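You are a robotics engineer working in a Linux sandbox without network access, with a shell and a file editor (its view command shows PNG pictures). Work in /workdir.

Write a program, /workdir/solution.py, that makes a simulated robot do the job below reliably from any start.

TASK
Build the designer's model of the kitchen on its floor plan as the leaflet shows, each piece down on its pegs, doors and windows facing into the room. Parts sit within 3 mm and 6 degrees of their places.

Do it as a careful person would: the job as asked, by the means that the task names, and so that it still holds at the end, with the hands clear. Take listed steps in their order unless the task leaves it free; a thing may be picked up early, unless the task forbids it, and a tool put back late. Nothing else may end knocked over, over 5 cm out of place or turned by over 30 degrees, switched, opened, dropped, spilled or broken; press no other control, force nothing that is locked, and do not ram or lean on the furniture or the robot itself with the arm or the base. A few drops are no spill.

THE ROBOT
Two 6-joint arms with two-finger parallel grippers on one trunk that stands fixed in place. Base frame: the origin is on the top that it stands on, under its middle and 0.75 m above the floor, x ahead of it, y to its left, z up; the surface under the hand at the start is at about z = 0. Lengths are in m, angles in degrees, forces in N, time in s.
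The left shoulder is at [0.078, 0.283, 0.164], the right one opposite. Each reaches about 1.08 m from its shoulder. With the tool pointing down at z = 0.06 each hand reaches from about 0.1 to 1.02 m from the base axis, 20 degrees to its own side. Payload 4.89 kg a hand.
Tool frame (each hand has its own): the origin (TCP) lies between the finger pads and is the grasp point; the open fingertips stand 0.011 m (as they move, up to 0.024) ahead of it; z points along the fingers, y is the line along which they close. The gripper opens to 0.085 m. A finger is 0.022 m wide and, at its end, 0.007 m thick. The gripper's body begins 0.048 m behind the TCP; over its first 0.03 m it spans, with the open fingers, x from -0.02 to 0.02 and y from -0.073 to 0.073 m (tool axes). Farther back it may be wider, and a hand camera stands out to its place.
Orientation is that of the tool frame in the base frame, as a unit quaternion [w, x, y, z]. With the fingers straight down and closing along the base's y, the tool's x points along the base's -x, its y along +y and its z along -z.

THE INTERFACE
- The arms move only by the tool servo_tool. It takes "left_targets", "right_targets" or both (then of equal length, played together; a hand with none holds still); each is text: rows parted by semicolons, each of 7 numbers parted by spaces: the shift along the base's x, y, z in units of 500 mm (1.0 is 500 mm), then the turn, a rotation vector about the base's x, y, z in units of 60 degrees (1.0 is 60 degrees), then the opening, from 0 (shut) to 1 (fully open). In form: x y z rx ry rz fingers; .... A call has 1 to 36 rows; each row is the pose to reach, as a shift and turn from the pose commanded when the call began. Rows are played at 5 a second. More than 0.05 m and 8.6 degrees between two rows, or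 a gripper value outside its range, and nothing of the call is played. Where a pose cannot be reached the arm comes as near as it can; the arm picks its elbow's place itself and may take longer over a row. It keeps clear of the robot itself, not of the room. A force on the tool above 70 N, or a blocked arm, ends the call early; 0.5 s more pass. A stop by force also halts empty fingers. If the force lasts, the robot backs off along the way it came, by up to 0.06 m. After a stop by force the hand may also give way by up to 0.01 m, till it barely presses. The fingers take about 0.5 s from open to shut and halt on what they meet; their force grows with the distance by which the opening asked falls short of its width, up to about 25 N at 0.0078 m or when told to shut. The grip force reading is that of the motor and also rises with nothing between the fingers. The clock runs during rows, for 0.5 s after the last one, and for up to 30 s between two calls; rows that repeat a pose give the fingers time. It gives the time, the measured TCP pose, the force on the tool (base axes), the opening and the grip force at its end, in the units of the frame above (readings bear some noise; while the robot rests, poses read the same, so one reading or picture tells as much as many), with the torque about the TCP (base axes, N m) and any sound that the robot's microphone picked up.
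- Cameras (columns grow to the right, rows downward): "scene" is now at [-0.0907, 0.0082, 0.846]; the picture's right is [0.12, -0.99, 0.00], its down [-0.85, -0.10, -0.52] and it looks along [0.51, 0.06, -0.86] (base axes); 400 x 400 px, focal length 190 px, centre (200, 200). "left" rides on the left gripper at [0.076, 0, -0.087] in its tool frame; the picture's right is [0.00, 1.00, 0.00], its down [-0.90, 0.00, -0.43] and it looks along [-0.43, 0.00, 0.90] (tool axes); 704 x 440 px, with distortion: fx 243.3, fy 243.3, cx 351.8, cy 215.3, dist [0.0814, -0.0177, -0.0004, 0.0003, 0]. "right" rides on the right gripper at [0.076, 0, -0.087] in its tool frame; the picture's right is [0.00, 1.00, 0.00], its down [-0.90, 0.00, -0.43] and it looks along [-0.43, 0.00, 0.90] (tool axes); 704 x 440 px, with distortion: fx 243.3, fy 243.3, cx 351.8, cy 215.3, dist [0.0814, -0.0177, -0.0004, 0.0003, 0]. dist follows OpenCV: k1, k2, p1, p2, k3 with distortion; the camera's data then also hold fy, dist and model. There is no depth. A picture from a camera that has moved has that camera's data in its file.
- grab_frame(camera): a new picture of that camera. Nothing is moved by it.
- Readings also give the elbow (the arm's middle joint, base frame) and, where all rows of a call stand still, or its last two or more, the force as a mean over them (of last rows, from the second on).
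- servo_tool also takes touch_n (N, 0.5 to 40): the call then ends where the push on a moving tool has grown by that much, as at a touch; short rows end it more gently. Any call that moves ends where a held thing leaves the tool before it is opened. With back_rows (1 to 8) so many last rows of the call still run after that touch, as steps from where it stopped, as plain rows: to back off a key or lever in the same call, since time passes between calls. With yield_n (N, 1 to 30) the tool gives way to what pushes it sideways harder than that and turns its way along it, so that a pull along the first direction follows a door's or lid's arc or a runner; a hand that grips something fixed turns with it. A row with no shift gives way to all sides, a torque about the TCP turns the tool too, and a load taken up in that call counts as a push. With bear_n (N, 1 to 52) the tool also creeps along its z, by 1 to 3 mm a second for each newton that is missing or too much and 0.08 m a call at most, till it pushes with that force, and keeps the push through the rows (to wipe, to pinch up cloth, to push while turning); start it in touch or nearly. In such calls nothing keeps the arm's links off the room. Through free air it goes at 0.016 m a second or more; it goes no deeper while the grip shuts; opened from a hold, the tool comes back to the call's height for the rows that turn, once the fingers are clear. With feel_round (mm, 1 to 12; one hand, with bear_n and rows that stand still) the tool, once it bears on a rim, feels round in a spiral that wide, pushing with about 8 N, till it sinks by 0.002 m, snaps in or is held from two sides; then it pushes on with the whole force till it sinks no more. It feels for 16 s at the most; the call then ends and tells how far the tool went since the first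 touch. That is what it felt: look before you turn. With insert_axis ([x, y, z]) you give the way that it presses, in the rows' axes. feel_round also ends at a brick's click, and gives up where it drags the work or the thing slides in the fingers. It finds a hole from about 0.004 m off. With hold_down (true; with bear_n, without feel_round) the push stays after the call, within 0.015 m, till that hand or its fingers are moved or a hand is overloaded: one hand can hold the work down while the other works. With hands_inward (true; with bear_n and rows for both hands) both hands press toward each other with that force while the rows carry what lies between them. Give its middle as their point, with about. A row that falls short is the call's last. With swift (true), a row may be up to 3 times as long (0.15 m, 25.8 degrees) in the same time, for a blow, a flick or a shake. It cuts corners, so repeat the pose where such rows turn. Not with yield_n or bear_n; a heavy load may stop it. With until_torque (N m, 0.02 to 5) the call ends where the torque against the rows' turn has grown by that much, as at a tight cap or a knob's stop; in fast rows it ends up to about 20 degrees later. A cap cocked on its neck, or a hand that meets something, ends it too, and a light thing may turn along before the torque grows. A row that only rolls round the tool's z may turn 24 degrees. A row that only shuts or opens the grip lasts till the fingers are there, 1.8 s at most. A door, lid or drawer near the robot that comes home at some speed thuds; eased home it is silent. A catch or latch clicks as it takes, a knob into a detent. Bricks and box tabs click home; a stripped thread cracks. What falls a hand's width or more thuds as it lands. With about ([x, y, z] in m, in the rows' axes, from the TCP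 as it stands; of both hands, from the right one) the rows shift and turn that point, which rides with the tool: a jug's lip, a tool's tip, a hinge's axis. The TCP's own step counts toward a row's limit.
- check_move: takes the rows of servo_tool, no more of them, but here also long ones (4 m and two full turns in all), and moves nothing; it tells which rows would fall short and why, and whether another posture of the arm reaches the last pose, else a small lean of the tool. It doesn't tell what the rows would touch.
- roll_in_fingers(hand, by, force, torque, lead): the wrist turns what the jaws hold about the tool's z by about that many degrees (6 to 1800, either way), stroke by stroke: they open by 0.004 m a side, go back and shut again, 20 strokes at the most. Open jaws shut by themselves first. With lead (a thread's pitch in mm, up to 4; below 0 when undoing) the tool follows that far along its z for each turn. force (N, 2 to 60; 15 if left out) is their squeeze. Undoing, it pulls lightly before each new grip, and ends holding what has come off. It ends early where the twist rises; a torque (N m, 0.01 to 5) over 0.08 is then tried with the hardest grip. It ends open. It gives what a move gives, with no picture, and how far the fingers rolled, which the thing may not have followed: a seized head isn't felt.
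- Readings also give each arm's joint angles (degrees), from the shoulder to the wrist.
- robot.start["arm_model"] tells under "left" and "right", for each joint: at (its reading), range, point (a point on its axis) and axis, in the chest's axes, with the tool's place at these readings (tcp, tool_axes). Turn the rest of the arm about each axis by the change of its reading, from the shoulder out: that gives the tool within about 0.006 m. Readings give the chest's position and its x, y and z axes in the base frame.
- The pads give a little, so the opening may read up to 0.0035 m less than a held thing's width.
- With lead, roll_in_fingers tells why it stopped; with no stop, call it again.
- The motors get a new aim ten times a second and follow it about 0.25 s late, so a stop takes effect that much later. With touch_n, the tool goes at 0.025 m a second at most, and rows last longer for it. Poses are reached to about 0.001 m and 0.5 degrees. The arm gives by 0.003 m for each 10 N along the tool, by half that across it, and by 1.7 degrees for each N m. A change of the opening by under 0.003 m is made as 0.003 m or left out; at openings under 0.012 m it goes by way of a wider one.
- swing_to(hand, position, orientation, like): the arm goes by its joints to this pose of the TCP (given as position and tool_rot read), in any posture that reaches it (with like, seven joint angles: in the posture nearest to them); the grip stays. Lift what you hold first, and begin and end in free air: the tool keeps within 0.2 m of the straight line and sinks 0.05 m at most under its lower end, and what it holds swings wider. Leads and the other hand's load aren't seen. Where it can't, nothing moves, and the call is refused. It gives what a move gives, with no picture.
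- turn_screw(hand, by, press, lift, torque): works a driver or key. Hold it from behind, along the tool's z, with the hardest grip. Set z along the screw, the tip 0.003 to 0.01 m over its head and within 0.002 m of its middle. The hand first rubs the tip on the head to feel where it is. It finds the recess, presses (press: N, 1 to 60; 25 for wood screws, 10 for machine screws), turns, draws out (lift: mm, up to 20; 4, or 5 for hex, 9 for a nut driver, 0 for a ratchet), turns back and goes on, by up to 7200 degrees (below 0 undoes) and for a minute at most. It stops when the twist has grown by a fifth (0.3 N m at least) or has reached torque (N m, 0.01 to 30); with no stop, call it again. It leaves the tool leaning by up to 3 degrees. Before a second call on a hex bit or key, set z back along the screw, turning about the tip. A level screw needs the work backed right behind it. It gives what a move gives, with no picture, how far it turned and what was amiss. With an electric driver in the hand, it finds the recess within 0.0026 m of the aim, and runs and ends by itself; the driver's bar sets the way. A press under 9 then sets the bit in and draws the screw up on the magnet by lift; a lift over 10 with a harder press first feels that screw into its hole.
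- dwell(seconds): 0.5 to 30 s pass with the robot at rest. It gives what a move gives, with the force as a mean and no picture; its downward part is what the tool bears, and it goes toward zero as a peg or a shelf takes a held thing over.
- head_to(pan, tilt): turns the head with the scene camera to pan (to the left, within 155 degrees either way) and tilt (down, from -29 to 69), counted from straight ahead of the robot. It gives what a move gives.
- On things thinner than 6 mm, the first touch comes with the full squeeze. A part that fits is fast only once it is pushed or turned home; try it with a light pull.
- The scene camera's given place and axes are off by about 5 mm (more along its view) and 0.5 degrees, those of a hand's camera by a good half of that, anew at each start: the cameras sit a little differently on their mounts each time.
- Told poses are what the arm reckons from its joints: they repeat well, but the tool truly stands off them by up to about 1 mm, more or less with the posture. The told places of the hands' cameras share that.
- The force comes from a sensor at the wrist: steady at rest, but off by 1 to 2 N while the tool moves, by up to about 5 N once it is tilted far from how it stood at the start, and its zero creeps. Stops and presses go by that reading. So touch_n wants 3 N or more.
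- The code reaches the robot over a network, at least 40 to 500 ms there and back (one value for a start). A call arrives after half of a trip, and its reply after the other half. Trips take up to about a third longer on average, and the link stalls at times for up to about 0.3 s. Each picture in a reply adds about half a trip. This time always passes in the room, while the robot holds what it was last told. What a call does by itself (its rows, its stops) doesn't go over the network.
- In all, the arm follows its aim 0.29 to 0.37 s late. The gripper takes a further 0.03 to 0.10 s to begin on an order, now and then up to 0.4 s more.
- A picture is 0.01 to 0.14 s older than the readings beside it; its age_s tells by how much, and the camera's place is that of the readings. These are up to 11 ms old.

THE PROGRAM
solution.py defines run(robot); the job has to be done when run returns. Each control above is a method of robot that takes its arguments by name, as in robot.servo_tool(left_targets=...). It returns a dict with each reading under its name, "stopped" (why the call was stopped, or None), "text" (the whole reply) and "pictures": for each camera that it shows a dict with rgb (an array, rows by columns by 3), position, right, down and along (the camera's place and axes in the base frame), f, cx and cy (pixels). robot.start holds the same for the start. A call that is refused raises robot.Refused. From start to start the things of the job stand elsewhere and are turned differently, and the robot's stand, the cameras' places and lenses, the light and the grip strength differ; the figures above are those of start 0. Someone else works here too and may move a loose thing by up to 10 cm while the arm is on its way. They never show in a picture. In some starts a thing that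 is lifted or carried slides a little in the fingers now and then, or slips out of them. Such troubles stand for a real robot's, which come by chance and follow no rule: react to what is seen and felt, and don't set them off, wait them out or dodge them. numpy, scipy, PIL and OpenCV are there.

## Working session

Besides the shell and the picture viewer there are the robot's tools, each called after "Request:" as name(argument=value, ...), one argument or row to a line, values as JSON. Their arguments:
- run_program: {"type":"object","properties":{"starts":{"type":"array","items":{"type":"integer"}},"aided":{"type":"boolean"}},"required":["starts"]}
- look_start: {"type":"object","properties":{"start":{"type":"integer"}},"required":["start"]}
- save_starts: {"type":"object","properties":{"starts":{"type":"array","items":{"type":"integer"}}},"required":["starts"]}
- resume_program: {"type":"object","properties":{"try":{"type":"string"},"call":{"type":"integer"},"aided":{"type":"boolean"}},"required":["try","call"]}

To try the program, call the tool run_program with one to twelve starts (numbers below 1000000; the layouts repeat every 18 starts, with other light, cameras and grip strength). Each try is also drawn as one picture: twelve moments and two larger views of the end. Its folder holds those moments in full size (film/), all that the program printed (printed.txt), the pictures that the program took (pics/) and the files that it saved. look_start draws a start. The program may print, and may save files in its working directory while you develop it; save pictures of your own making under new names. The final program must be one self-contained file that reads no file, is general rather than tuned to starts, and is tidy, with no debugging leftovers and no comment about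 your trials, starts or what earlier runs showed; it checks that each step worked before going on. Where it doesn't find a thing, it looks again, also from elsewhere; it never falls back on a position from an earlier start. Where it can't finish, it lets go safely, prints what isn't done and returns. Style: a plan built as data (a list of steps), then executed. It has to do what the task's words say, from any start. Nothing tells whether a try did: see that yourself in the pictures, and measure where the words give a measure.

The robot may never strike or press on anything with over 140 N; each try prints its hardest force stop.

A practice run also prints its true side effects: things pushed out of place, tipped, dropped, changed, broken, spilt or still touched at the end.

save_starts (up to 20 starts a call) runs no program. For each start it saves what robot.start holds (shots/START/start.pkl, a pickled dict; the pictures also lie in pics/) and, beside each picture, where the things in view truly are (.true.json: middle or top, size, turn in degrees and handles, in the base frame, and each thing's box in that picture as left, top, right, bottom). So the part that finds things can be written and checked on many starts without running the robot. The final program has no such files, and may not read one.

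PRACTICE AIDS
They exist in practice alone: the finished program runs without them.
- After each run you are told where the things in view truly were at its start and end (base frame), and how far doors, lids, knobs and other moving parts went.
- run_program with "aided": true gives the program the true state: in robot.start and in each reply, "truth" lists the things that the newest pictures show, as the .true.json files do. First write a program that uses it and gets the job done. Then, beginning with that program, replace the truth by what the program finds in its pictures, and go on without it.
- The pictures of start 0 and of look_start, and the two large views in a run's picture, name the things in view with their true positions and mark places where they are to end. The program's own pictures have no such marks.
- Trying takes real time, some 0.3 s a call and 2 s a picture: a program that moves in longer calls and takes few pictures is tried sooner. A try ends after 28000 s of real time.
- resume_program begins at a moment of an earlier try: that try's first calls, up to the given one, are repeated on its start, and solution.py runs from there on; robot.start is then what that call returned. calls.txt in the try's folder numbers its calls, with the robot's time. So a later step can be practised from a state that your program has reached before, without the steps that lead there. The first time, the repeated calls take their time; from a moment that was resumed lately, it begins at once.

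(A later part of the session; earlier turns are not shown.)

```bash
cd /workdir; cat dev/m_hand.py dev/m_work.py; cat dev/x_log.py
```

```text
# ----------------------------------------------------------------------------
# Taking pieces and putting them down
# ----------------------------------------------------------------------------

FIRST_LIFT, OVER_PEGS, ON_PEGS, HOME, SECOND_LOOK = np.array([12, 8, 2.5, -1.2, 30]) * MM
# Where the pushes aim beside the place, in mm; before each group the load is looked at anew from higher up.
NUDGES = (((0, 0),), ((0, 0), (1, 0), (-1, 0)), ((0, 0), (0, 1), (0, -1)))


@dataclass(eq=False)
class Load:
    """A piece in a hand."""
    piece: Piece
    transfer: Transfer
    hold: np.ndarray         # the piece's pose in the tool's frame

    def fit(self, views, tool, others):
        """Fit the piece as it was held, unless the views show it clearly better slid or tipped in the fingers."""
        about, across = self.transfer.grip.contact, np.abs(self.hold[1, :3]) > 0.7
        loose = np.r_[~across, across]

        def fit_from(slide, doubt, radii):
            start = nudged(tool @ self.hold @ pose(about), slide) @ pose(-about)
            doubts = np.where(loose, doubt, np.repeat([1, 0.4], 3)) * np.repeat([MM, 1], 3)
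            return fit_pose(self.piece.kind.outline, views, start, doubts, radii, others, about)

        held = fit_from(np.zeros(6), 1.5, (3, 2, 1.5, 1.5))
        if held.even_share > 0.85:
            return held
        slides = np.diag(np.repeat([5 * MM, 6], 3))[loose]
        slid = max((fit_from(slide, 4, (7, 4, 2.5, 1.5, 1.5)) for slide in (np.zeros(6), *slides, *-slides)),
                   key=lambda fit: fit.even_share)
        return slid if slid.even_share > held.even_share + 0.2 / len(views) else held


def is_seated(kind, frame, place):
    """Whether a piece at a pose has its holes down over the pegs of a place."""
    misses = apply(frame, kind.hole_points) - apply(place, kind.hole_points)
    return np.linalg.norm(misses[:, :2], axis=1).max() < 4 * MM and np.abs(misses[:, 2]).max() < 3.3 * MM


class Handler(Finder):
    def __init__(self, robot):
        super().__init__(robot)
        self.shunned = []        # the arms and tool poses of grips that have failed
        self.restaged = []       # the pieces that have been moved to a better place

    def plan(self, piece, grips, goals, focus):
        """The best transfer of a piece to one of the goals for which the arms find their ways, or None."""
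        things, shunned = self.site.things(piece), list(self.shunned)
        for transfer in itertools.islice(transfers(piece, grips, goals, self.arms, things, focus, shunned), 12):
            arm, grip, tool = transfer.arm, transfer.grip, transfer.tool_at(piece)
            laden = Room(arm, things, transfer.park, piece.kind.solid.at(inv(grip.tool)), grip.width)
            if (self.gets_to(arm, self.room(arm).above(tool), transfer.park)
                    and laden.way(shifted(tool, FIRST_LIFT * Z), laden.above(transfer.goal @ grip.tool)) is not None):
                return transfer
            shunned.append((arm, tool))
        return None

    def approach(self, piece, transfer):
        """Bring the open hand over a piece, and see on the way that it is still there."""
        arm, site = transfer.arm, self.site
        self.make_way(arm, transfer.park)
        arm.opening, room = transfer.opening, self.room(arm)
        hover = room.above(transfer.tool_at(piece))
        high = shifted(hover, (SAFE_HEIGHT - hover[2, 3]) * Z)
        if high[2, 3] > hover[2, 3] + 0.03 and room.passable(hover, high):
            self.go(arm, high)
            site.note(arm.look())
            arm.move(self.room(arm).above(transfer.tool_at(piece)))
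        else:
            self.go(arm, hover)
        site.note(arm.look())
        arm.line_up(transfer.tool_at(piece), 0.2)

    def pick(self, piece, transfer):
        self.approach(piece, transfer)
        arm, grip, site, tool = transfer.arm, transfer.grip, self.site, transfer.tool_at(piece)
        try:
            if not hand_fits(tool, (grip.width, transfer.opening), site.things(piece)) or arm.falls_short(tool):
                raise Trouble(f"the fingers don't get to the {piece.kind.name}")
            arm.creep(tool, 0.025)
            arm.set_opening(0)
            if not -4.5 * MM < arm.width - grip.width < 2 * MM:
                arm.set_opening(transfer.opening)
                raise Trouble(f"the grip on the {piece.kind.name} is amiss")
        except Trouble:
            self.shunned.append((arm, tool))
            site.doubt(piece)
            raise
        site.take(piece)
        arm.load = Load(piece, transfer, inv(grip.tool))
        arm.move(shifted(arm.aim, FIRST_LIFT * Z), 0.1)

    def station(self, arm, goal):
        """A tool pose that holds the load near its goal, yet well clear of all things."""
        room, tool = self.room(arm), goal @ inv(arm.load.hold)
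        asides = sorted(itertools.product((0, -9 * MM, 9 * MM), repeat=2), key=np.linalg.norm)
        for rise, (x, y) in itertools.product(np.arange(16 * MM, 0.2, 4 * MM), asides):
            trial = shifted(tool, self.site.floor[:3, :3] @ (x, y, rise))
            if room.clear(trial, 4 * MM, 9 * MM):
                return trial
        raise Trouble(f"there is no room for the {arm.load.piece.kind.name}")

    def watch(self, arm, goal):
        """Bring the other hand's camera to where it sees the load from the side; returns whether it got there."""
        other, kind, home = arm.other, arm.load.piece.kind, goal @ inv(arm.load.hold)
        points, normals = face_points(kind, shifted(goal, OVER_PEGS * Z), (X, Y, -X, -Y))
        rooms = [self.room(other, tool) for tool in (home, shifted(arm.aim, 0.04 * Z))]
        vantages = self.room(other).vantages(points, normals, self.site.sights() + arm.body(home)[0],
                                             np.array([0.13, 0.17, 0.22]) + kind.half.max() / 2, [apply(home, CAMERA_AT)])
        for tool in itertools.islice((tool for tool in vantages if all(room.clear(tool) for room in rooms)), 12):
            if self.way(other, tool) is not None:
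                self.go(other, tool)
                return True
        return False

    def sight_load(self, arm, watched, earlier=None):
        """Where the load is beside the model, by its hand's camera and, if watched, by the other's.

        An earlier picture by the same camera shows the load alike, but before another background.
        """
        load, site, views = arm.load, self.site, [arm.look()]
        tool = site.register(views[0], arm.cargo.at(arm.tool), True) @ arm.tool
        if earlier:
            earlier.camera = views[0].camera
            views.append(earlier)
        if watched:
            views.append(arm.other.look())
            site.register(views[-1], arm.cargo.at(arm.tool), False)
        fit = load.fit(views, tool, site.sights())
        if fit.count and fit.share < 0.4:
            raise Trouble(f"the {load.piece.kind.name} doesn't show in the hand")
        load.hold = inv(tool) @ fit.pose
        return fit

    def push(self, arm, home):
        """Push the load down over its pegs; returns False if it stands on them."""
        free = arm.force[2]
        for height in ON_PEGS, HOME:
            end = shifted(home, height * Z)
            if arm.play(arm.between(arm.aim, end, MM, 1) + [end]):
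                raise Trouble(f"the {arm.side} arm was stopped over the pegs")
            if height == ON_PEGS and arm.force[2] - free > 3.5:
                return False
        return True

    def seat(self, arm, step):
        """Bring the load over its pegs and push it down on them; returns its pose on the floor plan."""
        site, kind, watched = self.site, step.kind, False
        place = step.pose @ flat_pose(0, 0, 0, 30 * round(yaw_of(inv(site.floor) @ arm.load.transfer.goal) / 30))

        def home_by(fit, nudge=(0, 0)):
            return site.floor @ pose(np.r_[nudge, 0] * MM) @ place @ inv(fit.pose) @ arm.tool

        for group, nudges in enumerate(NUDGES):
            self.rise(arm)
            station = self.station(arm, site.floor @ place)
            self.go(arm, shifted(station, SECOND_LOOK * Z))
            earlier = arm.look()
            arm.move(station, 0.3)
            if not watched and (group or kind.racked):
                watched = self.watch(arm, site.floor @ place)
            home = home_by(self.sight_load(arm, watched, earlier))
            arm.line_up(home, 0.1)
            if arm.play(arm.between(arm.aim, shifted(home, OVER_PEGS * Z), 4 * MM, 1) + [shifted(home, OVER_PEGS * Z)],
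                        touch_n=TOUCH):
                continue
            for nudge in nudges:
                home = home_by(self.sight_load(arm, watched), nudge)
                arm.move(shifted(home, OVER_PEGS * Z), 0.05)
                if self.push(arm, home) and is_seated(kind, self.sight_load(arm, watched).pose, site.floor @ place):
                    return place
                arm.move(shifted(home, (OVER_PEGS + MM) * Z), 0.1)
        raise Trouble(f"the {kind.name} doesn't go on its pegs")

    def let_go(self, arm):
        load, arm.load = arm.load, None
        arm.set_opening(load.transfer.release)

    def set_down(self, arm, goal):
        """Put the load down on the bare table."""
        piece = arm.load.piece
        self.go(arm, self.station(arm, goal))
        arm.load.hold = inv(arm.tool) @ arm.load.fit([arm.look()], arm.tool, self.site.sights()).pose
        tool = goal @ inv(arm.load.hold)
        arm.line_up(tool, 0.2)
        arm.play(arm.between(arm.aim, shifted(tool, -6 * MM * Z), 1.5 * MM, 1), touch_n=3)
        self.let_go(arm)
        piece.pose, piece.level, piece.faced = goal, True, piece.faced and not piece.tumbled
        self.site.doubt(piece)
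        self.rise(arm)

    def put_aside(self, arm):
        """Put the load down on a bare place, with the same side up."""
        load, site = arm.load, self.site
        self.rise(arm)
        held = Piece(load.piece.kind, arm.tool @ load.hold)
        attitude = turn(180 * X if held.up[2] < 0 else 90 * np.cross(held.up, Z))
        widths, room = (arm.width, load.transfer.release), self.room(arm)
        for goal in site.resting_places(held, attitude):
            tool = goal @ inv(load.hold)
            if hand_fits(tool, widths, room.things) and room.reaches(tool) and self.way(arm, room.above(tool)) is not None:
                return self.set_down(arm, goal)
        raise Trouble(f"there is no place to put the {held.kind.name}")

    def restage(self, piece):
        """Move a piece to a bare place and, if it lies, tip it toward upright; returns whether that could be done."""
        grips = grips_for(piece.kind, tuple(piece.up))
        if piece.up[2] > 0:
            options = [(np.eye(3), grips), (np.eye(3), corner_grips(piece.kind))]
        else:
            options = [(attitude, grips) for attitude in tips_toward_upright(piece)]
        for attitude, grips in options:
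            goals = self.site.resting_places(piece, attitude)
            transfer = goals and self.plan(piece, grips, goals, goals[0][:3, 3])
            if transfer:
                self.pick(piece, transfer)
                self.set_down(transfer.arm, transfer.goal)
                return True
        return False


# ----------------------------------------------------------------------------
# Carrying out the plan
# ----------------------------------------------------------------------------

TRIES, POOR_GRIP = 9, -0.2


class Builder(Handler):
    def mend(self):
        """After a trouble: note what has dropped, empty the hands, lift them clear and find what has moved."""
        site = self.site
        for arm in self.arms:
            if arm.dropped:
                piece = Piece(arm.load.piece.kind, arm.tool @ arm.load.hold, tumbled=True)
                arm.load = None
                site.lose(piece)
            self.rise(arm)
        for arm in self.arms:
            if arm.load and not arm.load.piece.kind.racked:
                self.make_way(arm, arm.load.transfer.park)
                self.put_aside(arm)
        if site.floor_lost and not self.holder:
            site.find_floor(self.look_over(patch_round(site.floor[:3, 3], 0.15, 0.02), 3))
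        if site.lost and not self.holder:
            self.find_pieces()

    @property
    def holder(self):
        return next((arm for arm in self.arms if arm.load), None)

    def fetch(self, step):
        """Take the piece for a step, or do the next thing that has to come before that."""
        site, kind = self.site, step.kind
        if kind not in [piece.kind for piece in site.loose] or not all(piece.sure for piece in site.loose):
            self.find_pieces()
        pieces = [piece for piece in site.loose if piece.kind is kind or site.on_plate(piece.middle)]
        if not any(piece.kind is kind for piece in pieces):
            raise Trouble(f"the {kind.name} can't be found")
        piece = min(pieces, key=lambda piece: (piece.kind is kind, np.linalg.norm(piece.middle - site.floor[:3, 3])))
        self.face(piece)
        transfer = None
        if piece.kind is kind and piece.up[2] > 0:
            goals = [site.floor @ step.pose @ flat_pose(0, 0, 0, yaw) for yaw in kind.free_turns]
            transfer = self.plan(piece, grips_for(kind, tuple(Z)), goals, site.floor[:3, 3])
        if transfer and (kind.racked or piece in self.restaged
                         or piece.faced and transfer.grip.merit(kind, (piece.pose, transfer.goal)) > POOR_GRIP):
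            self.pick(piece, transfer)
        elif self.restage(piece):
            self.restaged.append(piece)
        elif transfer:
            self.pick(piece, transfer)
        else:
            self.shunned = []
            site.doubt(piece)
            raise Trouble(f"the {piece.kind.name} can't be taken")

    def stands(self, step, views):
        """Whether views, and more of them if need be, show a step's piece down on its pegs."""
        site, kind, views = self.site, step.kind, list(views)
        others = model_outline(tuple(done for done in site.built if done is not step)).solid.at(site.floor)
        place = site.floor @ step.pose
        for looks_left in 2, 1, 0:
            fit = fit_pose(kind.outline, views, place, np.repeat([2 * MM, 1.5], 3), (5, 3, 2, 1.5), others, kind.middle)
            if fit.merit > 0.42 and is_seated(kind, fit.pose, place):
                return True
            if looks_left:
                points, normals = face_points(kind, place, (X, Y, Z, -X, -Y))
                views.append(self.look_at(points, normals, NEAR_LOOKS, views, others + site.leaflet))
                site.register(views[-1], Boxes(), False)
        return False

    def undo(self, step):
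        """Count a step as open again, and its piece as lost."""
        site = self.site
        site.built = tuple(done for done in site.built if done is not step)
        site.lose(Piece(step.kind, site.floor @ step.pose @ pose(PEG * MM * Z), tumbled=True))

    def place(self, arm, step):
        """Seat the load, let go of it and see that it stays."""
        site = self.site
        self.seat(arm, step)
        self.let_go(arm)
        site.built += (step,)
        self.rise(arm)
        view = arm.look()
        site.register(view, Boxes(), True)
        if not self.stands(step, [view]):
            self.undo(step)
            raise Trouble(f"the {step.kind.name} isn't down on its pegs")

    def carry_out(self, step):
        self.shunned, self.restaged = [], []
        for _ in range(TRIES):
            try:
                self.mend()
                if step not in self.site.built and not self.holder:
                    self.fetch(step)
                if self.holder:
                    self.place(self.holder, step)
            except (Trouble, self.robot.Refused) as trouble:
                print(f"At the {step.kind.name}: {trouble}.")
            if step in self.site.built:
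                return
        raise GivingUp(f"the {step.kind.name} isn't in its place")

    def inspect(self):
        """Look the whole model over, and open the steps again whose pieces have left their places."""
        site = self.site
        views = self.look_over(patch_round(site.floor[:3, 3], 0.12, 0.06), 3)
        for view in views:
            site.register(view, Boxes(), view is views[0])
        for step in site.built:
            if not step.kind.pegs and not self.stands(step, views):
                self.undo(step)

    def finish(self):
        """Put down what a hand still holds, and take both hands away."""
        for arm in self.arms:
            with contextlib.suppress(Trouble, self.robot.Refused):
                if arm.load and not arm.dropped:
                    self.put_aside(arm)
            with contextlib.suppress(Trouble, self.robot.Refused):
                if arm.load and not arm.dropped:
                    arm.play(arm.between(arm.aim, shifted(arm.aim, -arm.aim[2, 3] * Z), 3 * MM, 1), touch_n=3)
            with contextlib.suppress(Trouble, self.robot.Refused):
                if arm.load:
                    self.let_go(arm)
                self.rise(arm)
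        for arm in self.arms:
            with contextlib.suppress(Trouble, self.robot.Refused):
                self.make_way(arm, arm.other.parks[0])


def run(robot):
    builder = Builder(robot)
    try:
        builder.survey()
        for step in PLAN:
            builder.carry_out(step)
        builder.inspect()
        for step in PLAN:
            builder.carry_out(step)
    except (GivingUp, Trouble, robot.Refused) as reason:
        print(f"Stopped: {reason}.")
    if builder.site:
        builder.finish()
    undone = [step.kind.name for step in PLAN if not builder.site or step not in builder.site.built]
    print(f"Not in place: {', '.join(undone)}." if undone else "The kitchen is built.")


# ---- development log (not part of the final program) ----
import pickle, time, traceback
LOG, STATE = [], dict(pics=0, t=0.0, truth=None, b=None, step=None)
def say(*a): print('%5.0f' % STATE['t'], *a, flush=True)
def r1(v, k=1): return str(np.round(np.asarray(v, float), k).tolist()).replace(' ', '')
def slim(a): return {k: v for k, v in a.reading.items() if k not in ('pictures', 'text', 'truth', 'arm_model')}
def snap(b):
    s = b.site
    return dict(pic=STATE['pics'], t=STATE['t'], floor=s.floor, leaflet=vars(s.leaflet), racks=vars(s.bare_racks), built=[PLAN.index(st) for st in s.built],
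        step=STATE['step'] and PLAN.index(STATE['step']), loose=[{**vars(p), 'kind': p.kind.name} for p in s.loose], lost=[{**vars(p), 'kind': p.kind.name} for p in s.lost],
        views=[v.number for v in s.views],
        arms={a.side: dict(reading=slim(a), aim=a.aim, mount=a.mount, opening=a.opening,
            load=a.load and dict(name=a.load.piece.kind.name, hold=a.load.hold, grip=vars(a.load.transfer.grip), goal=a.load.transfer.goal, release=a.load.transfer.release)) for a in b.arms})
class Spy:
    def __init__(s, robot): s._r = robot; s.start = robot.start; s.Refused = robot.Refused
    def __getattr__(s, name):
        f = getattr(s._r, name)
        def g(**k):
            r = f(**k); STATE['t'] = r.get('time', STATE['t'])
            if name == 'grab_frame':
                STATE['pics'] += 1; STATE['truth'] = r.get('truth')
                LOG.append(('pic', k['camera'], r.get('truth'), {a.side: (slim(a), a.mount) for a in STATE['b'].arms}))
            if r.get('stopped'): say('STOPPED', r['stopped'][:120])
            t = r.get('text', '')
            for w in ('thud', 'click', 'crack', 'sound'):
                if w in t: say('SOUND', t[max(0, t.index(w) - 40):t.index(w) + 60].replace('\n', ' ')); break
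            return r
        return g
def wrap_method(cls, name, before=None, after=None, log=True):
    f = getattr(cls, name)
    def g(self, *a, **k):
        b = STATE['b']
        if log and b and b.site is not None: LOG.append((name, snap(b), [getattr(x, 'side', None) or getattr(getattr(x, 'kind', None), 'name', None) or getattr(x, 'number', None) or (x if isinstance(x, (bool, np.bool_, np.ndarray)) else None) for x in a]))
        if before: before(self, *a, **k)
        r = f(self, *a, **k)
        if after: after(self, r, *a, **k)
        return r
    setattr(cls, name, g)
_fit_pose = fit_pose
FITS = []
def fit_pose(*a, **k):
    r = _fit_pose(*a, **k); FITS.append(r); del FITS[:-60]; return r
_calibrate = calibrate
def calibrate(*a):
    r = _calibrate(*a); say('calibrate %.2f' % r[2], r1(r[1][:3] / MM), r1(r[1][3:], 2)); return r
def fs(f): return '%.2f/%.2f/%d' % (f.share, f.even_share, f.count)
def true_of(kind, near):
    tt = [t for t in STATE['truth'] or [] if t['name'].endswith(kind.name)]
    return min(tt, key=lambda t: np.linalg.norm(t['centre'][:2] - near[:2])) if tt else None
def terr(kind, frame):
    c = apply(frame, (kind.solid.corners().reshape(-1, 3).max(0) + kind.solid.corners().reshape(-1, 3).min(0)) / 2); t = true_of(kind, c)
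    return t and r1((t['centre'] - c) / MM) + ' %.0f' % wrap(t['yaw'] - yaw_of(frame))
def _looked(a, v): v.number = STATE['pics'] - 1
def _pick(b, p, t):
    g = t.grip
    say('PICK', p.kind.name, t.arm.side, r1(p.middle, 2), 'w%.0f o%.0f' % (g.width / MM, t.opening / MM), 'contact', r1(g.contact / MM, 0), 'lean %.0f' % np.linalg.norm(t.arm.yaw_and_lean(t.tool_at(p))[1]), 'merit %.2f' % g.merit(p.kind, (p.pose, t.goal)))
def _approached(b, r, p, t): say('  over %.2f' % p.share, 'true-est', terr(p.kind, p.pose))
def _picked(b, r, p, t):
    a = t.arm; LOG.append(('lifted', snap(b), [a.side])); v = a.look(); f = a.load.fit([v], a.tool, b.site.sights())
    say('  lifted w%.1f' % (a.width / MM), 'F', r1(a.force), fs(f), 'slid', slid_by(a, inv(a.tool) @ f.pose), 'true', terr(p.kind, a.tool @ a.load.hold))
def slid_by(a, hold):
    g = a.load.transfer.grip; sl = pose(-g.contact) @ g.tool @ hold @ pose(g.contact)
    return r1(sl[:3, 3] / MM) + r1(rotvec_of(sl))
def off(frame, place):
    d = inv(place) @ frame
    return r1(d[:3, 3] / MM) + r1(rotvec_of(d @ flat_pose(0, 0, 0, -30 * round(yaw_of(d) / 30))))
def _sight(b, *a): FITS.clear()
def _sighted(b, fit, a, w, e=None):
    k = a.load.piece.kind; n = 2 if w else 1
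    sd = max(np.sqrt(np.linalg.eigvalsh((J @ fit.covariance @ J.T)[:2, :2]).max()) for h in k.hole_points for J in [np.c_[np.eye(3), np.radians(np.cross(np.eye(3), h - a.load.transfer.grip.contact)).T]])
    say('  sight' + '+' * bool(e) + '*' * bool(w), ' '.join('%.2f' % f.share for f in FITS[:n]), fs(FITS[n]), *(['SLID', fs(fit)] if fit is not FITS[n] else []), 'at', off(fit.pose, b.site.floor @ STATE['step'].pose),
        'slid', slid_by(a, a.load.hold), 'sd%.1f' % (sd / MM), 'true', terr(k, a.tool @ inv(a.load.transfer.grip.tool)))
def _push(b, a, home): STATE['f'] = a.force; STATE['pushing'] = []
def _played(a, r, *x, **k):
    if STATE.get('pushing') is not None: STATE['pushing'].append(r1(a.force - STATE['f']) + ' %.1f' % ((a.tool[2, 3] - a.aim[2, 3]) / MM))
def _pushed(b, r, a, home): say('  push', r, *STATE['pushing']); STATE['pushing'] = None
def _stands(b, *a): STATE['n'] = STATE['pics']
def _stood(b, r, st, v):
    f = FITS[-1]; say('  stands', st.kind.name, r, fs(f), off(f.pose, b.site.floor @ st.pose), 'looks', STATE['pics'] - STATE['n'], 'true', terr(st.kind, b.site.floor @ st.pose))
def _surveyed(b, r): say('survey', r1(b.site.floor[:2, 3], 3), r1(yaw_of(b.site.floor)), 'missing', [k.name for k in b.site.missing()], [(p.kind.name[:5], int(p.share * 100)) for p in b.site.loose if not p.sure])
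def _detected(s, r, span, lying):
    if lying: say('detect', r1(span, 2), 'missing', [k.name for k in s.missing()], [(p.kind.name[:5], int(p.share * 100), r1(p.middle, 3), r1(p.up, 0)) for p in s.loose[-2:] + s.doubtful[:2]])
def _examine(b, p): STATE['was'] = p.share
def _examined(b, r, p): say('examine', p.kind.name, p.sure, '%.2f -> %.2f' % (STATE['was'], p.share), r1(p.middle, 2), 'true-est', terr(p.kind, p.pose))
def _face(b, p): STATE['n'] = STATE['pics']
def _faced(b, r, p):
    if len(getattr(p, 'scores', ())) > 1: say('face', p.kind.name, p.faced, r1(p.scores, 2), 'looks', STATE['pics'] - STATE['n'])
wrap_method(Arm, 'look', None, _looked, False)
wrap_method(Arm, 'play', None, _played, False)
wrap_method(Site, 'detect', None, _detected)
wrap_method(Site, 'note')
wrap_method(Builder, 'approach', None, _approached)
wrap_method(Builder, 'pick', _pick, _picked)
wrap_method(Builder, 'plan')
wrap_method(Builder, 'sight_load', _sight, _sighted)
wrap_method(Builder, 'push', _push, _pushed)
wrap_method(Builder, 'stands', _stands, _stood)
wrap_method(Builder, 'survey', lambda b: STATE.update(b=b), _surveyed)
wrap_method(Builder, 'examine', _examine, _examined)
wrap_method(Builder, 'face', _face, _faced)
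wrap_method(Builder, 'mend')
wrap_method(Builder, 'set_down', lambda b, a, g: say('  set down', r1(g[:3, 3], 2)))
wrap_method(Builder, 'watch', None, lambda b, r, a, g: say('  watch', r))
_carry_out = Builder.carry_out
def carry_out(b, st):
    STATE['step'] = st
    under = [s for s in PLAN if s.kind.pegs and s.at[2] + s.kind.size[2] == st.at[2] and abs(s.at[0] - st.at[0]) < 60 and abs(s.at[1] - st.at[1]) < 60]
    if st in STATE.setdefault('failed', []) or any(s not in b.site.built for s in under): return
    try: _carry_out(b, st)
    except GivingUp as e:
        say('FAILED', e); STATE['failed'].append(st)
        if b.holder and b.holder.load.piece.kind.racked: raise
    pickle.dump(LOG, open('log.pkl', 'wb'))
Builder.carry_out = carry_out
_run = run
def run(robot):
    t0 = time.process_time()
    try:
        _run(Spy(robot))
    except Exception:
        print(traceback.format_exc())
    finally:
        pickle.dump(LOG, open('log.pkl', 'wb')); say('end cpu', round(time.process_time() - t0), 'pics', STATE['pics'])
```

```bash
cd /workdir; cat dev/show.sh dev/rp.py dev/ed.py dev/dv.py; cat dev/dry.py; ls runs | tail -20
```

```text
#!/bin/bash
# usage: show.sh run_dir [from_time] [lines]: printed.txt without repeats
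awk -v T=${2:-0} '{ if ($1+0>0) t=$1+0; if (t>=T && $0!=p) print substr($0,1,200); p=$0 }' /workdir/runs/$1/printed.txt | head -${3:-100}
from dv import *
import util
KD={st.kind.name:st.kind for st in PLAN}
def r1(v,k=1): return np.round(np.asarray(v,float),k).tolist()
FIXED=pickle.load(open('/workdir/dev/mounts.pkl','rb'))
class Run:
    def __init__(s,name):
        s.dir=glob.glob(f'/workdir/runs/{name}')[0]; s.log=pickle.load(open(s.dir+'/log.pkl','rb'))
        s.files=sorted([f for f in glob.glob(s.dir+'/pics/*.png') if not os.path.basename(f).startswith('000')],key=lambda f:int(os.path.basename(f).split('_')[0]))
        s.pics=[e for e in s.log if e[0]=='pic']; s.start=pickle.load(open('/workdir/shots/0/start.pkl','rb')); s.next=0
    class Refused(Exception): pass
    def grab_frame(s,camera):
        f=s.files[s.next]; assert camera in f,(f,camera); s.next+=1; return dict(pictures={camera:util.load(f)})
    def events(s,*names): return [e for e in s.log if e[0] in names]
    def view(s,i,mounts=None):
        _,cam,truth,arms=s.pics[i]; b=Builder(s); keep=s.next; s.next=i
        for a in b.arms: a.reading,a.mount=arms[a.side]; a.mount=s.mounts()[a.side] if mounts is None else mounts[a.side]
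        v=[a for a in b.arms if a.side==cam][0].look(); v.number=i; v.side=cam; v.tool=tool_of(arms[cam][0],cam); s.next=keep
        return v
    def mounts(s): return FIXED.get(os.path.basename(s.dir)) or {k:v[1] for k,v in s.pics[-1][3].items()}
    def truth(s,i): return s.pics[i][2]
    def at(s,t,*names): return min(s.events(*names),key=lambda e:abs(e[1]['t']-t))
    def restore(s,e,views=True):
        d=e[1]; b=Builder(s); s.next=d['pic']; site=b.site=Site(d['floor'],np.eye(4),[s.view(i) for i in d['views']] if views else [])
        site.leaflet=Boxes(**d['leaflet']); site.bare_racks=Boxes(**d['racks']); site.built=tuple(PLAN[i] for i in d['built'])
        def mk(p): return Piece(**{k:(KD[v] if k=='kind' else v) for k,v in p.items() if k in Piece.__dataclass_fields__})
        site.loose=[mk(p) for p in d['loose']]; site.lost=[mk(p) for p in d['lost']]
        for a in b.arms:
            x=d['arms'][a.side]; a.reading,a.aim,a.mount,a.opening=x['reading'],x['aim'],x['mount'],x['opening']
            if x['load']:
                l=x['load']; a.load=Load(Piece(KD[l['name']],np.eye(4)),Transfer(a,Grip(**l['grip']),np.eye(4),l['goal'],0,l['release'],None),l['hold'])
        b.by={a.side:a for a in b.arms}; b.step=d['step'] is not None and PLAN[d['step']]
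        return b
def overlay(v,items,centre,half=90,sc=4,g=1.0):
    c=np.clip(v.project(centre[None])[0].astype(int),half,np.array(v.rgb.shape[1::-1])-half); x0,y0=c-half
    im=cv2.resize(gam(v.rgb[y0:y0+2*half,x0:x0+2*half].clip(0,255),g),None,fx=sc,fy=sc,interpolation=cv2.INTER_CUBIC)
    for pts,col in items:
        for p in v.project(pts):
            q=np.round((p-[x0,y0]+0.5)*sc-0.5).astype(int)
            if 0<=q[0]<im.shape[1] and 0<=q[1]<im.shape[0]: im[q[1]:q[1]+2,q[0]:q[0]+2]=col
    return im
def seen_pts(outline,v,frame,others): return apply(frame,outline.points[outline.seen(v,frame,others)])
def sub(f,a,b,n=1):
    f='/workdir/dev/'+f; s=open(f).read(); assert s.count(a)>=1,(f,a); assert n==0 or s.count(a)==n,(s.count(a),a); open(f,'w').write(s.replace(a,b))
import sys,pickle,glob,time,os
sys.path.insert(0,'/workdir/dev')
from util import sheet,gam,Image
MODS=[m for m in ['base','solid','body','view','kit','floor','face','detect','arm','plan','grip','site','move','find','hand','work'] if os.path.exists(f'/workdir/dev/m_{m}.py')]
exec(compile(''.join(open(f'/workdir/dev/m_{m}.py').read() for m in MODS),'sol','exec'),globals())
SH={'left':np.array([0.06,0.42,0.164]),'right':np.array([0.06,-0.42,0.164])}
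def tool_of(r,side):
    q=r[side+'_tool_rot']; return pose(r[side+'_position'],Rotation.from_quat([*q[1:],q[0]]).as_matrix())
def survey(s): return pickle.load(open(f'/workdir/runs/{"007" if s<9 else "008"}_start{s}/survey.pkl','rb'))
def mkview(x,mount=np.zeros(6)):
    r=x['r'];side=x['side'];other='left' if side=='right' else 'right'
    cov=[hand_at(tool_of(r,side),r[side+'_width'])[:-2].grown(0.001),hand_at(tool_of(r,other),r[other+'_width'])]+[posture_for(SH[k],tool_of(r,k)).links for k in SH]
    v=View(x['pic'],mount,cov); v.side=side; return v
def truth(o):
    d={}
    for x in o:
        for t in x['truth'] or []: d[(t['name'].replace('model ',''),tuple(t['centre']))]=t
    return d
def draw(v,pts,col=(255,0,0),im=None,sc=2):
    if im is None: im=cv2.resize(v.rgb.astype(np.uint8),None,fx=sc,fy=sc,interpolation=cv2.INTER_CUBIC)
    for p in v.project(pts): 
        q=np.round((p+0.5)*sc-0.5).astype(int)
        if 0<=q[0]<im.shape[1] and 0<=q[1]<im.shape[0]: im[q[1]:q[1]+1+(sc>2),q[0]:q[0]+1+(sc>2)]=col
    return im
from t8 import *
import t24, traceback, copy
KD={st.kind.name:st.kind for st in PLAN}
def layout(s):
    P=[Piece(KD[p.kind.name],p.pose,faced=True) for p in t24.pieces_of(s)]
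    if s==2: P.append(Piece(PANTRY,flat_pose(0.253,0.151,0.0335,-173)@pose((0,0,0),turn(90*Y))@pose(-PANTRY.middle),tumbled=True))
    if s==5: P.append(Piece(PANTRY,flat_pose(0.355,-0.577,0,30)))
    if s==11: P.append(Piece(CROWN,flat_pose(-0.04,-0.299,0,-22)))
    if s==14: P.append(Piece(COUNTER,[flat_pose(*t['centre'][:2],0,t['yaw']) for k,t in truth(survey(s)).items() if 'counter' in k[0]][0]))
    if s==16:
        p=[q for q in P if q.kind is PATIO_WALL][0].pose; P.append(Piece(WINDOW_WALL,p@pose((0.05,0,0))))
    return P
class Fake:
    class Refused(Exception): pass
    def __init__(s):
        s.start=pickle.load(open('shots/0/start.pkl','rb')); s.r=dict(s.start); s.t=0; s.shut={}
    def servo_tool(s,left_targets=None,right_targets=None,**o):
        side='left' if left_targets else 'right'; rows=np.array([r.split() for r in (left_targets or right_targets).split(';')],float)
        assert len(rows)<=36
        d=np.diff(np.vstack([np.zeros(6),rows[:,:6]]),axis=0); assert np.linalg.norm(d[:,:3],axis=1).max()<=0.1
        R=Rotation.from_rotvec(np.radians(60*np.vstack([np.zeros(3),rows[:,3:6]]))); assert np.degrees((R[1:]*R[:-1].inv()).magnitude()).max()<8.6
        T=tool_of(s.r,side); T=pose(T[:3,3]+rows[-1,:3]*0.5,turn(rows[-1,3:6]*60)@T[:3,:3]); q=Rotation.from_matrix(T[:3,:3]).as_quat()
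        s.r=dict(s.r); s.r[side+'_position']=T[:3,3]; s.r[side+'_tool_rot']=[q[3],*q[:3]]; s.r[side+'_width']=max(rows[-1,6]*0.085,s.shut.get(side,0) if rows[-1,6]==0 else 0)
        s.t+=len(rows)/5+0.8; return s.r
class Dummy: pass
def look(self):
    v=Dummy(); v.eye=apply(self.tool,CAMERA_AT); v.camera=None; self.robot.t+=0.5; return v
Arm.look=look
Site.note=lambda s,v:None
Site.register=lambda s,*a:np.eye(4)
Arm.falls_short=lambda s,e:False
Load.fit=lambda s,v,tool,o:Fit(tool@s.hold,None,np.ones(99,bool),np.zeros(99,int))
class Dry(Builder):
    def survey(self):
        s=self.s; self.site=site=Site(CAL[s]['F'],CAL[s]['B'],[]); site.loose=layout(s)
        for p in site.loose: p.sure=p.faced=True
        for a in self.arms: a.move(survey_poses(a)[1][-1])
    def face(self,p): p.faced=True
    def examine(self,p): p.sure=True
    def sight_load(self,arm,w,e=None): return arm.load.fit([],arm.tool,None)
    def stands(self,a,s): return True
    def watch(self,arm,g):
        r=super().watch(arm,g)
        if not r: print('   no watch')
        return r
    def set_down(self,a,g):
        print('   set down',a.load.piece.kind.name,g[:3,3].round(2)); super().set_down(a,g)
    def pick(self,p,t):
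        self.robot.shut[t.arm.side]=t.grip.width; g=t.grip
        lean=lambda f:np.degrees(np.arccos(np.clip(-(f@g.tool)[2,2],-1,1)))
        m=g.merit(p.kind,(p.pose,t.goal))
        if VERB or (m<0.3 and p.kind is not HUTCH_WALL) or t.opening-g.width<0.009 or t.arm.shoulder[1]*p.middle[1]<0: print('  ',p.kind.name,t.arm.side,'w%.0f o%.0f'%(g.width/MM,t.opening/MM),'contact',(g.contact/MM).round(),'spread %.1f'%(g.spread/MM),'lean %.0f %.0f'%(lean(p.pose),lean(t.goal)),'merit %.2f'%m,'park',[k for k,q in enumerate(t.arm.other.parks) if q is t.park],'shun',len(self.shunned),flush=True)
        super().pick(p,t)
import dv; dv.TRIES=4
VERB='-v' in sys.argv
if __name__=='__main__':
  for s in [int(a) for a in sys.argv[1:] if a!='-v']:
    rb=Fake(); b=Dry(rb); b.s=s; t0=time.time(); print('layout',s,flush=True)
    try:
        b.survey()
        for st in PLAN:
            t1=time.time(); b.carry_out(st)
            if time.time()-t1>8: print('     slow',st.kind.name,round(time.time()-t1),flush=True)
        b.inspect(); b.finish()
    except (GivingUp,Trouble) as e: print('  FAILED',e)
    print('  cpu',round(time.time()-t0),'robot',round(rb.t),flush=True)
008_start13
008_start14
008_start15
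008_start16
008_start17
008_start9
009_start0
010_start0
012_start0
013_start0
014_start0
014_start10
015_start4
016_start4
017_start0
017_start1
017_start11
017_start12
017_start2
017_start5
```

```bash
cd /workdir; cut -c1-190 runs/017_start12/printed.txt | head -150
```

```text
   22 calibrate 0.98 [0.5,-0.6,-1.8] [-0.03,0.01,0.11]
   66 calibrate 0.99 [2.4,0.3,0.1] [-0.11,0.18,0.14]
   93 survey [0.346,0.054] -88.4 missing [] [('china', 71), ('balus', 68)]
  141 examine balustrade True 0.69 -> 0.67 [0.52,-0.23,0.03] true-est None
  161 examine china cupboard True 0.71 -> 0.86 [0.33,-0.28,0.02] true-est [-0.1,0.3,0.5] -180
  161 face drawer chest True [0.24,-1.14] looks 0
  161 PICK drawer chest right [0.46,-0.23,0.03] w33 o49 contact [-0.0,0.0,35.0] lean 0 merit 1.00
  177   over 0.80 true-est [0.8,0.0,-0.0] -0
  184   lifted w32.8 F [0.5,0.0,-1.5] 1.00/1.00/74 slid [0.1,-0.2,1.2][-0.0,-0.1,-0.1] true [0.6,-0.1,-0.4] -0
  197   sight+ 0.90 0.95/0.96/148 at [-0.6,1.3,16.5][0.2,-0.2,0.0] slid [-0.0,-0.0,1.3][0.1,0.0,-0.0] sd0.3 true [-0.1,0.6,0.0] 0
  200   sight 0.89 0.91/0.90/74 at [-0.1,0.1,8.3][0.1,0.4,-0.0] slid [-0.2,-0.0,1.4][0.1,0.1,-0.0] sd0.3 true [0.0,0.3,-0.6] 0
  205   push True [1.7,1.1,0.7] 0.2 [2.0,-0.4,4.8] 2.5
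  205   sight 0.84 0.99/0.99/73 at [-0.3,0.4,1.3][0.2,0.5,-0.0] slid [-0.3,-0.0,1.7][0.0,0.4,-0.0] sd0.4 true [-0.2,0.3,-0.6] 0
  209   stands drawer chest True 0.84/0.83/108 [-2.5,0.9,0.4][0.5,2.6,0.2] looks 0 true [-0.2,0.2,0.0] 0
  209 face fridge True [0.0,-1.7] looks 0
  209 PICK fridge left [0.6,0.31,0.05] w42 o58 contact [-0.0,0.0,83.0] lean 0 merit 1.00
  224   over 0.81 true-est [-0.9,0.4,-0.0] -0
  232   lifted w41.9 F [0.7,-0.4,-1.4] 0.98/0.98/94 slid [0.8,-0.4,1.2][-0.2,-0.0,0.0] true [0.4,0.4,-0.0] -0
  250   sight+ 0.98 0.85/0.82/189 SLID 0.99/0.99/190 at [1.4,0.4,17.1][-0.3,-0.3,-0.2] slid [0.8,0.0,1.7][-0.2,-0.1,-0.0] sd0.2 true [-0.5,-0.8,-0.0] 1
  253   sight 0.91 0.98/0.95/96 at [0.1,0.1,7.8][0.3,-0.1,0.2] slid [0.9,-0.1,1.2][-0.1,-0.3,-0.1] sd0.3 true [0.4,-1.0,-0.0] 0
  259   push True [0.9,0.2,0.3] 0.2 [-0.8,1.1,3.5] 2.0
  259   sight 0.90 0.91/0.91/95 at [0.0,0.4,0.9][-0.3,-0.2,0.3] slid [0.6,0.1,1.5][-0.1,-0.4,-0.1] sd0.4 true [-0.2,-0.8,-0.0] 0
  262   stands fridge True 0.99/0.99/110 [-0.2,0.1,1.0][-0.2,-0.0,0.3] looks 0 true [-0.1,-0.3,-0.0] 0
  262 face beadboard niche True [-1.25,0.14] looks 0
  262 PICK beadboard niche right [0.34,-0.2,0.01] w18 o34 contact [-0.0,0.0,14.0] lean 0 merit 0.94
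  277   over 0.76 true-est [-0.1,-0.0,0.5] -0
  285   lifted w18.0 F [1.0,0.0,-0.8] 1.00/1.00/43 slid [0.3,-0.0,1.0][0.1,-0.4,-0.0] true [0.1,0.4,0.1] -0
  294   sight+ 0.86 0.98/0.98/86 at [-0.4,0.4,17.5][0.2,-0.1,-0.0] slid [-0.2,-0.0,1.6][-0.0,-0.2,0.0] sd0.4 true [0.1,0.4,0.5] 1
  297   sight 0.85 0.95/0.96/43 at [0.5,-0.0,7.9][0.1,-0.1,-0.1] slid [-0.1,0.0,1.5][-0.0,-0.1,-0.0] sd0.4 true [-0.4,0.3,-0.0] 1
  302   push True [-0.3,-0.3,0.0] 0.5 [-0.9,-2.3,5.4] 2.2
  302   sight 0.85 0.84/0.86/43 at [-0.3,0.4,1.4][0.1,0.1,-0.1] slid [-0.5,-0.1,1.8][-0.0,0.1,0.0] sd0.6 true [0.3,0.9,0.9] 1
  306   stands beadboard niche True 0.91/0.87/77 [0.5,0.2,0.8][-0.1,-0.3,-0.1] looks 0 true [0.6,1.0,0.5] 0
  319 face fridge cupboard True [0.04,-0.61] looks 1
  319 PICK fridge cupboard left [0.53,0.36,0.02] w50 o66 contact [0.0,-0.0,17.0] lean 0 merit 1.00
  334   over 0.89 true-est [-0.2,0.9,-0.0] -1
  341   lifted w50.0 F [0.2,-0.1,-0.9] 1.00/1.00/52 slid [0.0,0.7,0.4][0.4,0.0,-0.0] true [-0.4,0.7,-0.2] 0
  353   sight+ 0.97 0.98/0.99/106 at [0.6,0.2,15.9][1.9,-0.0,-0.4] slid [0.1,0.3,0.7][1.9,-0.1,0.1] sd0.2 true [0.3,0.1,-0.9] -0
  356   sight 0.95 0.98/0.96/52 at [-0.1,0.0,7.9][0.1,0.0,0.3] slid [0.2,0.6,0.5][2.0,-0.0,0.1] sd0.4 true [0.1,0.3,-0.1] 0
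  362   push True [-0.2,-0.2,-0.4] 0.3 [1.7,0.5,4.5] 2.1
  362   sight 0.92 0.98/0.96/52 at [-0.1,0.5,0.9][0.3,0.0,-0.3] slid [0.1,0.8,0.7][2.0,-0.0,0.1] sd0.3 true [1.0,0.3,-0.1] -0
  366   stands fridge cupboard True 0.97/0.96/101 [-0.1,-0.0,0.8][-0.5,-0.1,-0.3] looks 0 true [-0.1,0.5,0.0] -1
  366 face pantry True [-1.09,0.0] looks 0
  366 PICK pantry right [0.25,-0.18,0.06] w33 o49 contact [-0.0,0.0,112.0] lean 0 merit 0.94
  378   over 0.84 true-est [0.6,-0.0,0.5] -1
  385   lifted w33.1 F [0.8,-0.2,-1.4] 0.97/0.95/91 slid [-0.8,0.1,1.9][0.1,-0.5,-0.0] true [0.7,0.0,0.4] -1
  397   sight+ 0.94 0.94/0.96/156 at [7.3,-8.4,94.2][0.2,0.6,0.3] slid [-0.3,-0.1,1.7][0.0,0.6,-0.1] sd0.6 true [-0.1,0.5,-0.6] -1
  401 STOPPED stopped in row 7 (right hand): the force on the tool changed by as much as was asked; the commanded pose now lies on the
  413   watch True
  413   sight+* 0.91 0.89 0.80/0.67/262 at [10.8,-8.8,91.9][0.1,-0.4,-0.1] slid [-0.0,0.2,2.0][0.0,0.1,-0.3] sd0.2 true [0.0,0.1,-0.3] -1
  421   sight* 0.95 0.93 0.77/0.69/103 SLID 0.88/0.84/66 at [-3.1,0.9,5.5][0.1,0.3,-0.1] slid [-2.3,0.2,-0.3][-0.0,0.3,-0.3] sd0.9 true [-0.2,0.5,-4.6] 0
  427   push True [0.7,-0.8,2.6] 1.6 [0.1,-0.3,11.9] 5.0
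  427   sight* 0.92 0.91 0.63/0.64/108 SLID 0.80/0.82/108 at [0.4,-1.5,3.0][-0.4,-0.3,-0.3] slid [-1.9,-0.6,-1.3][-0.2,-0.6,-0.3] sd0.6 true [0.5,0.1,-4.0] 0
  445   stands pantry True 0.83/0.83/126 [1.6,0.3,0.8][0.2,-0.4,-0.1] looks 1 true [0.4,-0.3,0.5] 0
  445 face china cupboard True [-0.83,1.48] looks 0
  445 PICK china cupboard right [0.33,-0.28,0.02] w22 o38 contact [0.0,0.0,32.0] lean 0 merit 1.00
  459   over 0.81 true-est [-0.2,0.2,0.5] 0
  466   lifted w22.0 F [0.8,-0.2,-0.9] 0.92/0.88/63 slid [0.4,-0.2,1.8][-0.1,-0.2,-0.1] true [0.2,0.3,0.7] 0
  478   sight+ 0.98 0.82/0.86/125 at [10.3,0.0,18.0][-0.3,-0.1,-0.1] slid [0.8,-0.1,1.6][-0.2,-0.1,-0.0] sd0.4 true [-0.0,0.2,0.4] 1
  482   sight 0.95 0.86/0.84/63 at [0.6,-0.3,8.5][0.2,-0.2,-0.1] slid [0.9,-0.2,2.2][-0.2,-0.2,-0.0] sd0.4 true [0.6,0.2,0.1] 1
  488   push True [-0.6,0.1,0.1] -0.1 [-1.3,-1.1,7.4] 3.4
  488   sight 0.96 0.87/0.84/63 at [0.7,0.6,2.4][0.1,-0.6,-0.1] slid [1.2,-0.2,2.3][-0.3,-0.6,-0.0] sd0.5 true [-0.2,-0.3,0.4] 1
  492   stands china cupboard True 0.92/0.91/83 [-0.6,1.1,0.4][-0.3,0.0,0.0] looks 0 true [0.6,0.8,0.5] 0
  499 face pantry True [0.0,-0.57] looks 1
  499 PICK pantry right [0.51,-0.32,0.06] w33 o49 contact [-0.0,0.0,110.0] lean 0 merit 1.00
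  507   over 0.81 true-est [0.3,0.9,0.5] 0
  514   lifted w32.8 F [0.8,0.0,-0.8] 0.95/0.95/88 slid [-0.4,-0.0,2.0][-0.1,-0.2,-0.0] true [-0.1,0.9,0.2] -0
  532   sight+ 0.90 0.95/0.96/96 at [8.9,-1.4,17.0][-0.2,0.3,0.2] slid [0.9,-0.7,0.8][-0.0,0.4,-0.0] sd0.6 true [-0.3,0.6,-0.4] 0
  535   sight 0.89 1.00/1.00/32 at [-0.3,0.4,7.5][0.3,0.4,-0.4] slid [0.9,-0.8,0.9][-0.0,0.5,-0.0] sd2.2 true [-0.4,0.1,-0.1] -0
  541   push True [0.0,-0.5,-0.1] 0.1 [-1.3,-1.1,4.2] 2.1
  541   sight 0.90 1.00/1.00/31 at [2.3,-0.2,0.7][0.0,-1.2,0.1] slid [0.4,-0.7,1.2][-0.1,-0.6,-0.0] sd2.3 true [-0.2,0.4,0.5] 0
  545   stands pantry True 0.97/0.98/70 [0.4,-0.5,1.7][-0.5,-0.0,-0.1] looks 0 true [0.6,-0.7,0.5] 0
  545 PICK crown molding right [0.2,-0.28,0.01] w33 o49 contact [-1.0,0.0,9.0] lean 22 merit 0.47
  555   over 0.74 true-est [0.5,1.1,-0.0] 1
  561   lifted w32.8 F [0.5,0.3,0.7] 0.91/0.93/55 slid [1.0,-0.7,2.2][0.0,1.3,-0.2] true [0.4,-0.2,-0.3] -0
  573   sight+ 0.86 0.39/0.32/110 SLID 0.54/0.53/102 at [4.7,-0.0,17.5][-0.1,-1.5,-0.0] slid [4.8,0.1,1.1][0.0,-1.8,-0.3] sd0.4 true [-0.1,-0.0,-0.5] 0
  577   sight 0.87 0.65/0.50/51 SLID 1.00/1.00/47 at [-1.6,0.0,13.7][-0.1,-2.8,-0.1] slid [2.8,-0.1,5.9][-0.0,-4.8,-0.4] sd0.4 true [0.1,-0.1,-0.4] 0
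At the crown molding: the right arm fell short.
At the crown molding: there is no place to put the crown molding.
At the crown molding: there is no place to put the crown molding.
At the crown molding: there is no place to put the crown molding.
At the crown molding: there is no place to put the crown molding.
At the crown molding: there is no place to put the crown molding.
At the crown molding: there is no place to put the crown molding.
At the crown molding: there is no place to put the crown molding.
At the crown molding: there is no place to put the crown molding.
  585 FAILED the crown molding isn't in its place
At the knee wall: there is no place to put the crown molding.
At the knee wall: there is no place to put the crown molding.
At the knee wall: there is no place to put the crown molding.
At the knee wall: there is no place to put the crown molding.
At the knee wall: there is no place to put the crown molding.
At the knee wall: there is no place to put the crown molding.
At the knee wall: there is no place to put the crown molding.
At the knee wall: there is no place to put the crown molding.
At the knee wall: there is no place to put the crown molding.
  585 FAILED the knee wall isn't in its place
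At the island base: there is no place to put the crown molding.
At the island base: there is no place to put the crown molding.
At the island base: there is no place to put the crown molding.
At the island base: there is no place to put the crown molding.
At the island base: there is no place to put the crown molding.
At the island base: there is no place to put the crown molding.
At the island base: there is no place to put the crown molding.
At the island base: there is no place to put the crown molding.
At the island base: there is no place to put the crown molding.
  585 FAILED the island base isn't in its place
At the sink unit: there is no place to put the crown molding.
At the sink unit: there is no place to put the crown molding.
At the sink unit: there is no place to put the crown molding.
At the sink unit: there is no place to put the crown molding.
At the sink unit: there is no place to put the crown molding.
At the sink unit: there is no place to put the crown molding.
At the sink unit: there is no place to put the crown molding.
At the sink unit: there is no place to put the crown molding.
At the sink unit: there is no place to put the crown molding.
  585 FAILED the sink unit isn't in its place
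At the pedal bin: there is no place to put the crown molding.
At the pedal bin: there is no place to put the crown molding.
At the pedal bin: there is no place to put the crown molding.
At the pedal bin: there is no place to put the crown molding.
At the pedal bin: there is no place to put the crown molding.
At the pedal bin: there is no place to put the crown molding.
At the pedal bin: there is no place to put the crown molding.
At the pedal bin: there is no place to put the crown molding.
At the pedal bin: there is no place to put the crown molding.
  585 FAILED the pedal bin isn't in its place
At the arch: there is no place to put the crown molding.
At the arch: there is no place to put the crown molding.
At the arch: there is no place to put the crown molding.
At the arch: there is no place to put the crown molding.
At the arch: there is no place to put the crown molding.
At the arch: there is no place to put the crown molding.
At the arch: there is no place to put the crown molding.
At the arch: there is no place to put the crown molding.
At the arch: there is no place to put the crown molding.
  585 FAILED the arch isn't in its place
At the hutch wall: there is no place to put the crown molding.
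At the hutch wall: there is no place to put the crown molding.
At the hutch wall: there is no place to put the crown molding.
At the hutch wall: there is no place to put the crown molding.
At the hutch wall: there is no place to put the crown molding.
At the hutch wall: there is no place to put the crown molding.
At the hutch wall: there is no place to put the crown molding.
At the hutch wall: there is no place to put the crown molding.
At the hutch wall: there is no place to put the crown molding.
  585 FAILED the hutch wall isn't in its place
At the patio door wall: there is no place to put the crown molding.
At the patio door wall: there is no place to put the crown molding.
At the patio door wall: there is no place to put the crown molding.
At the patio door wall: there is no place to put the crown molding.
```

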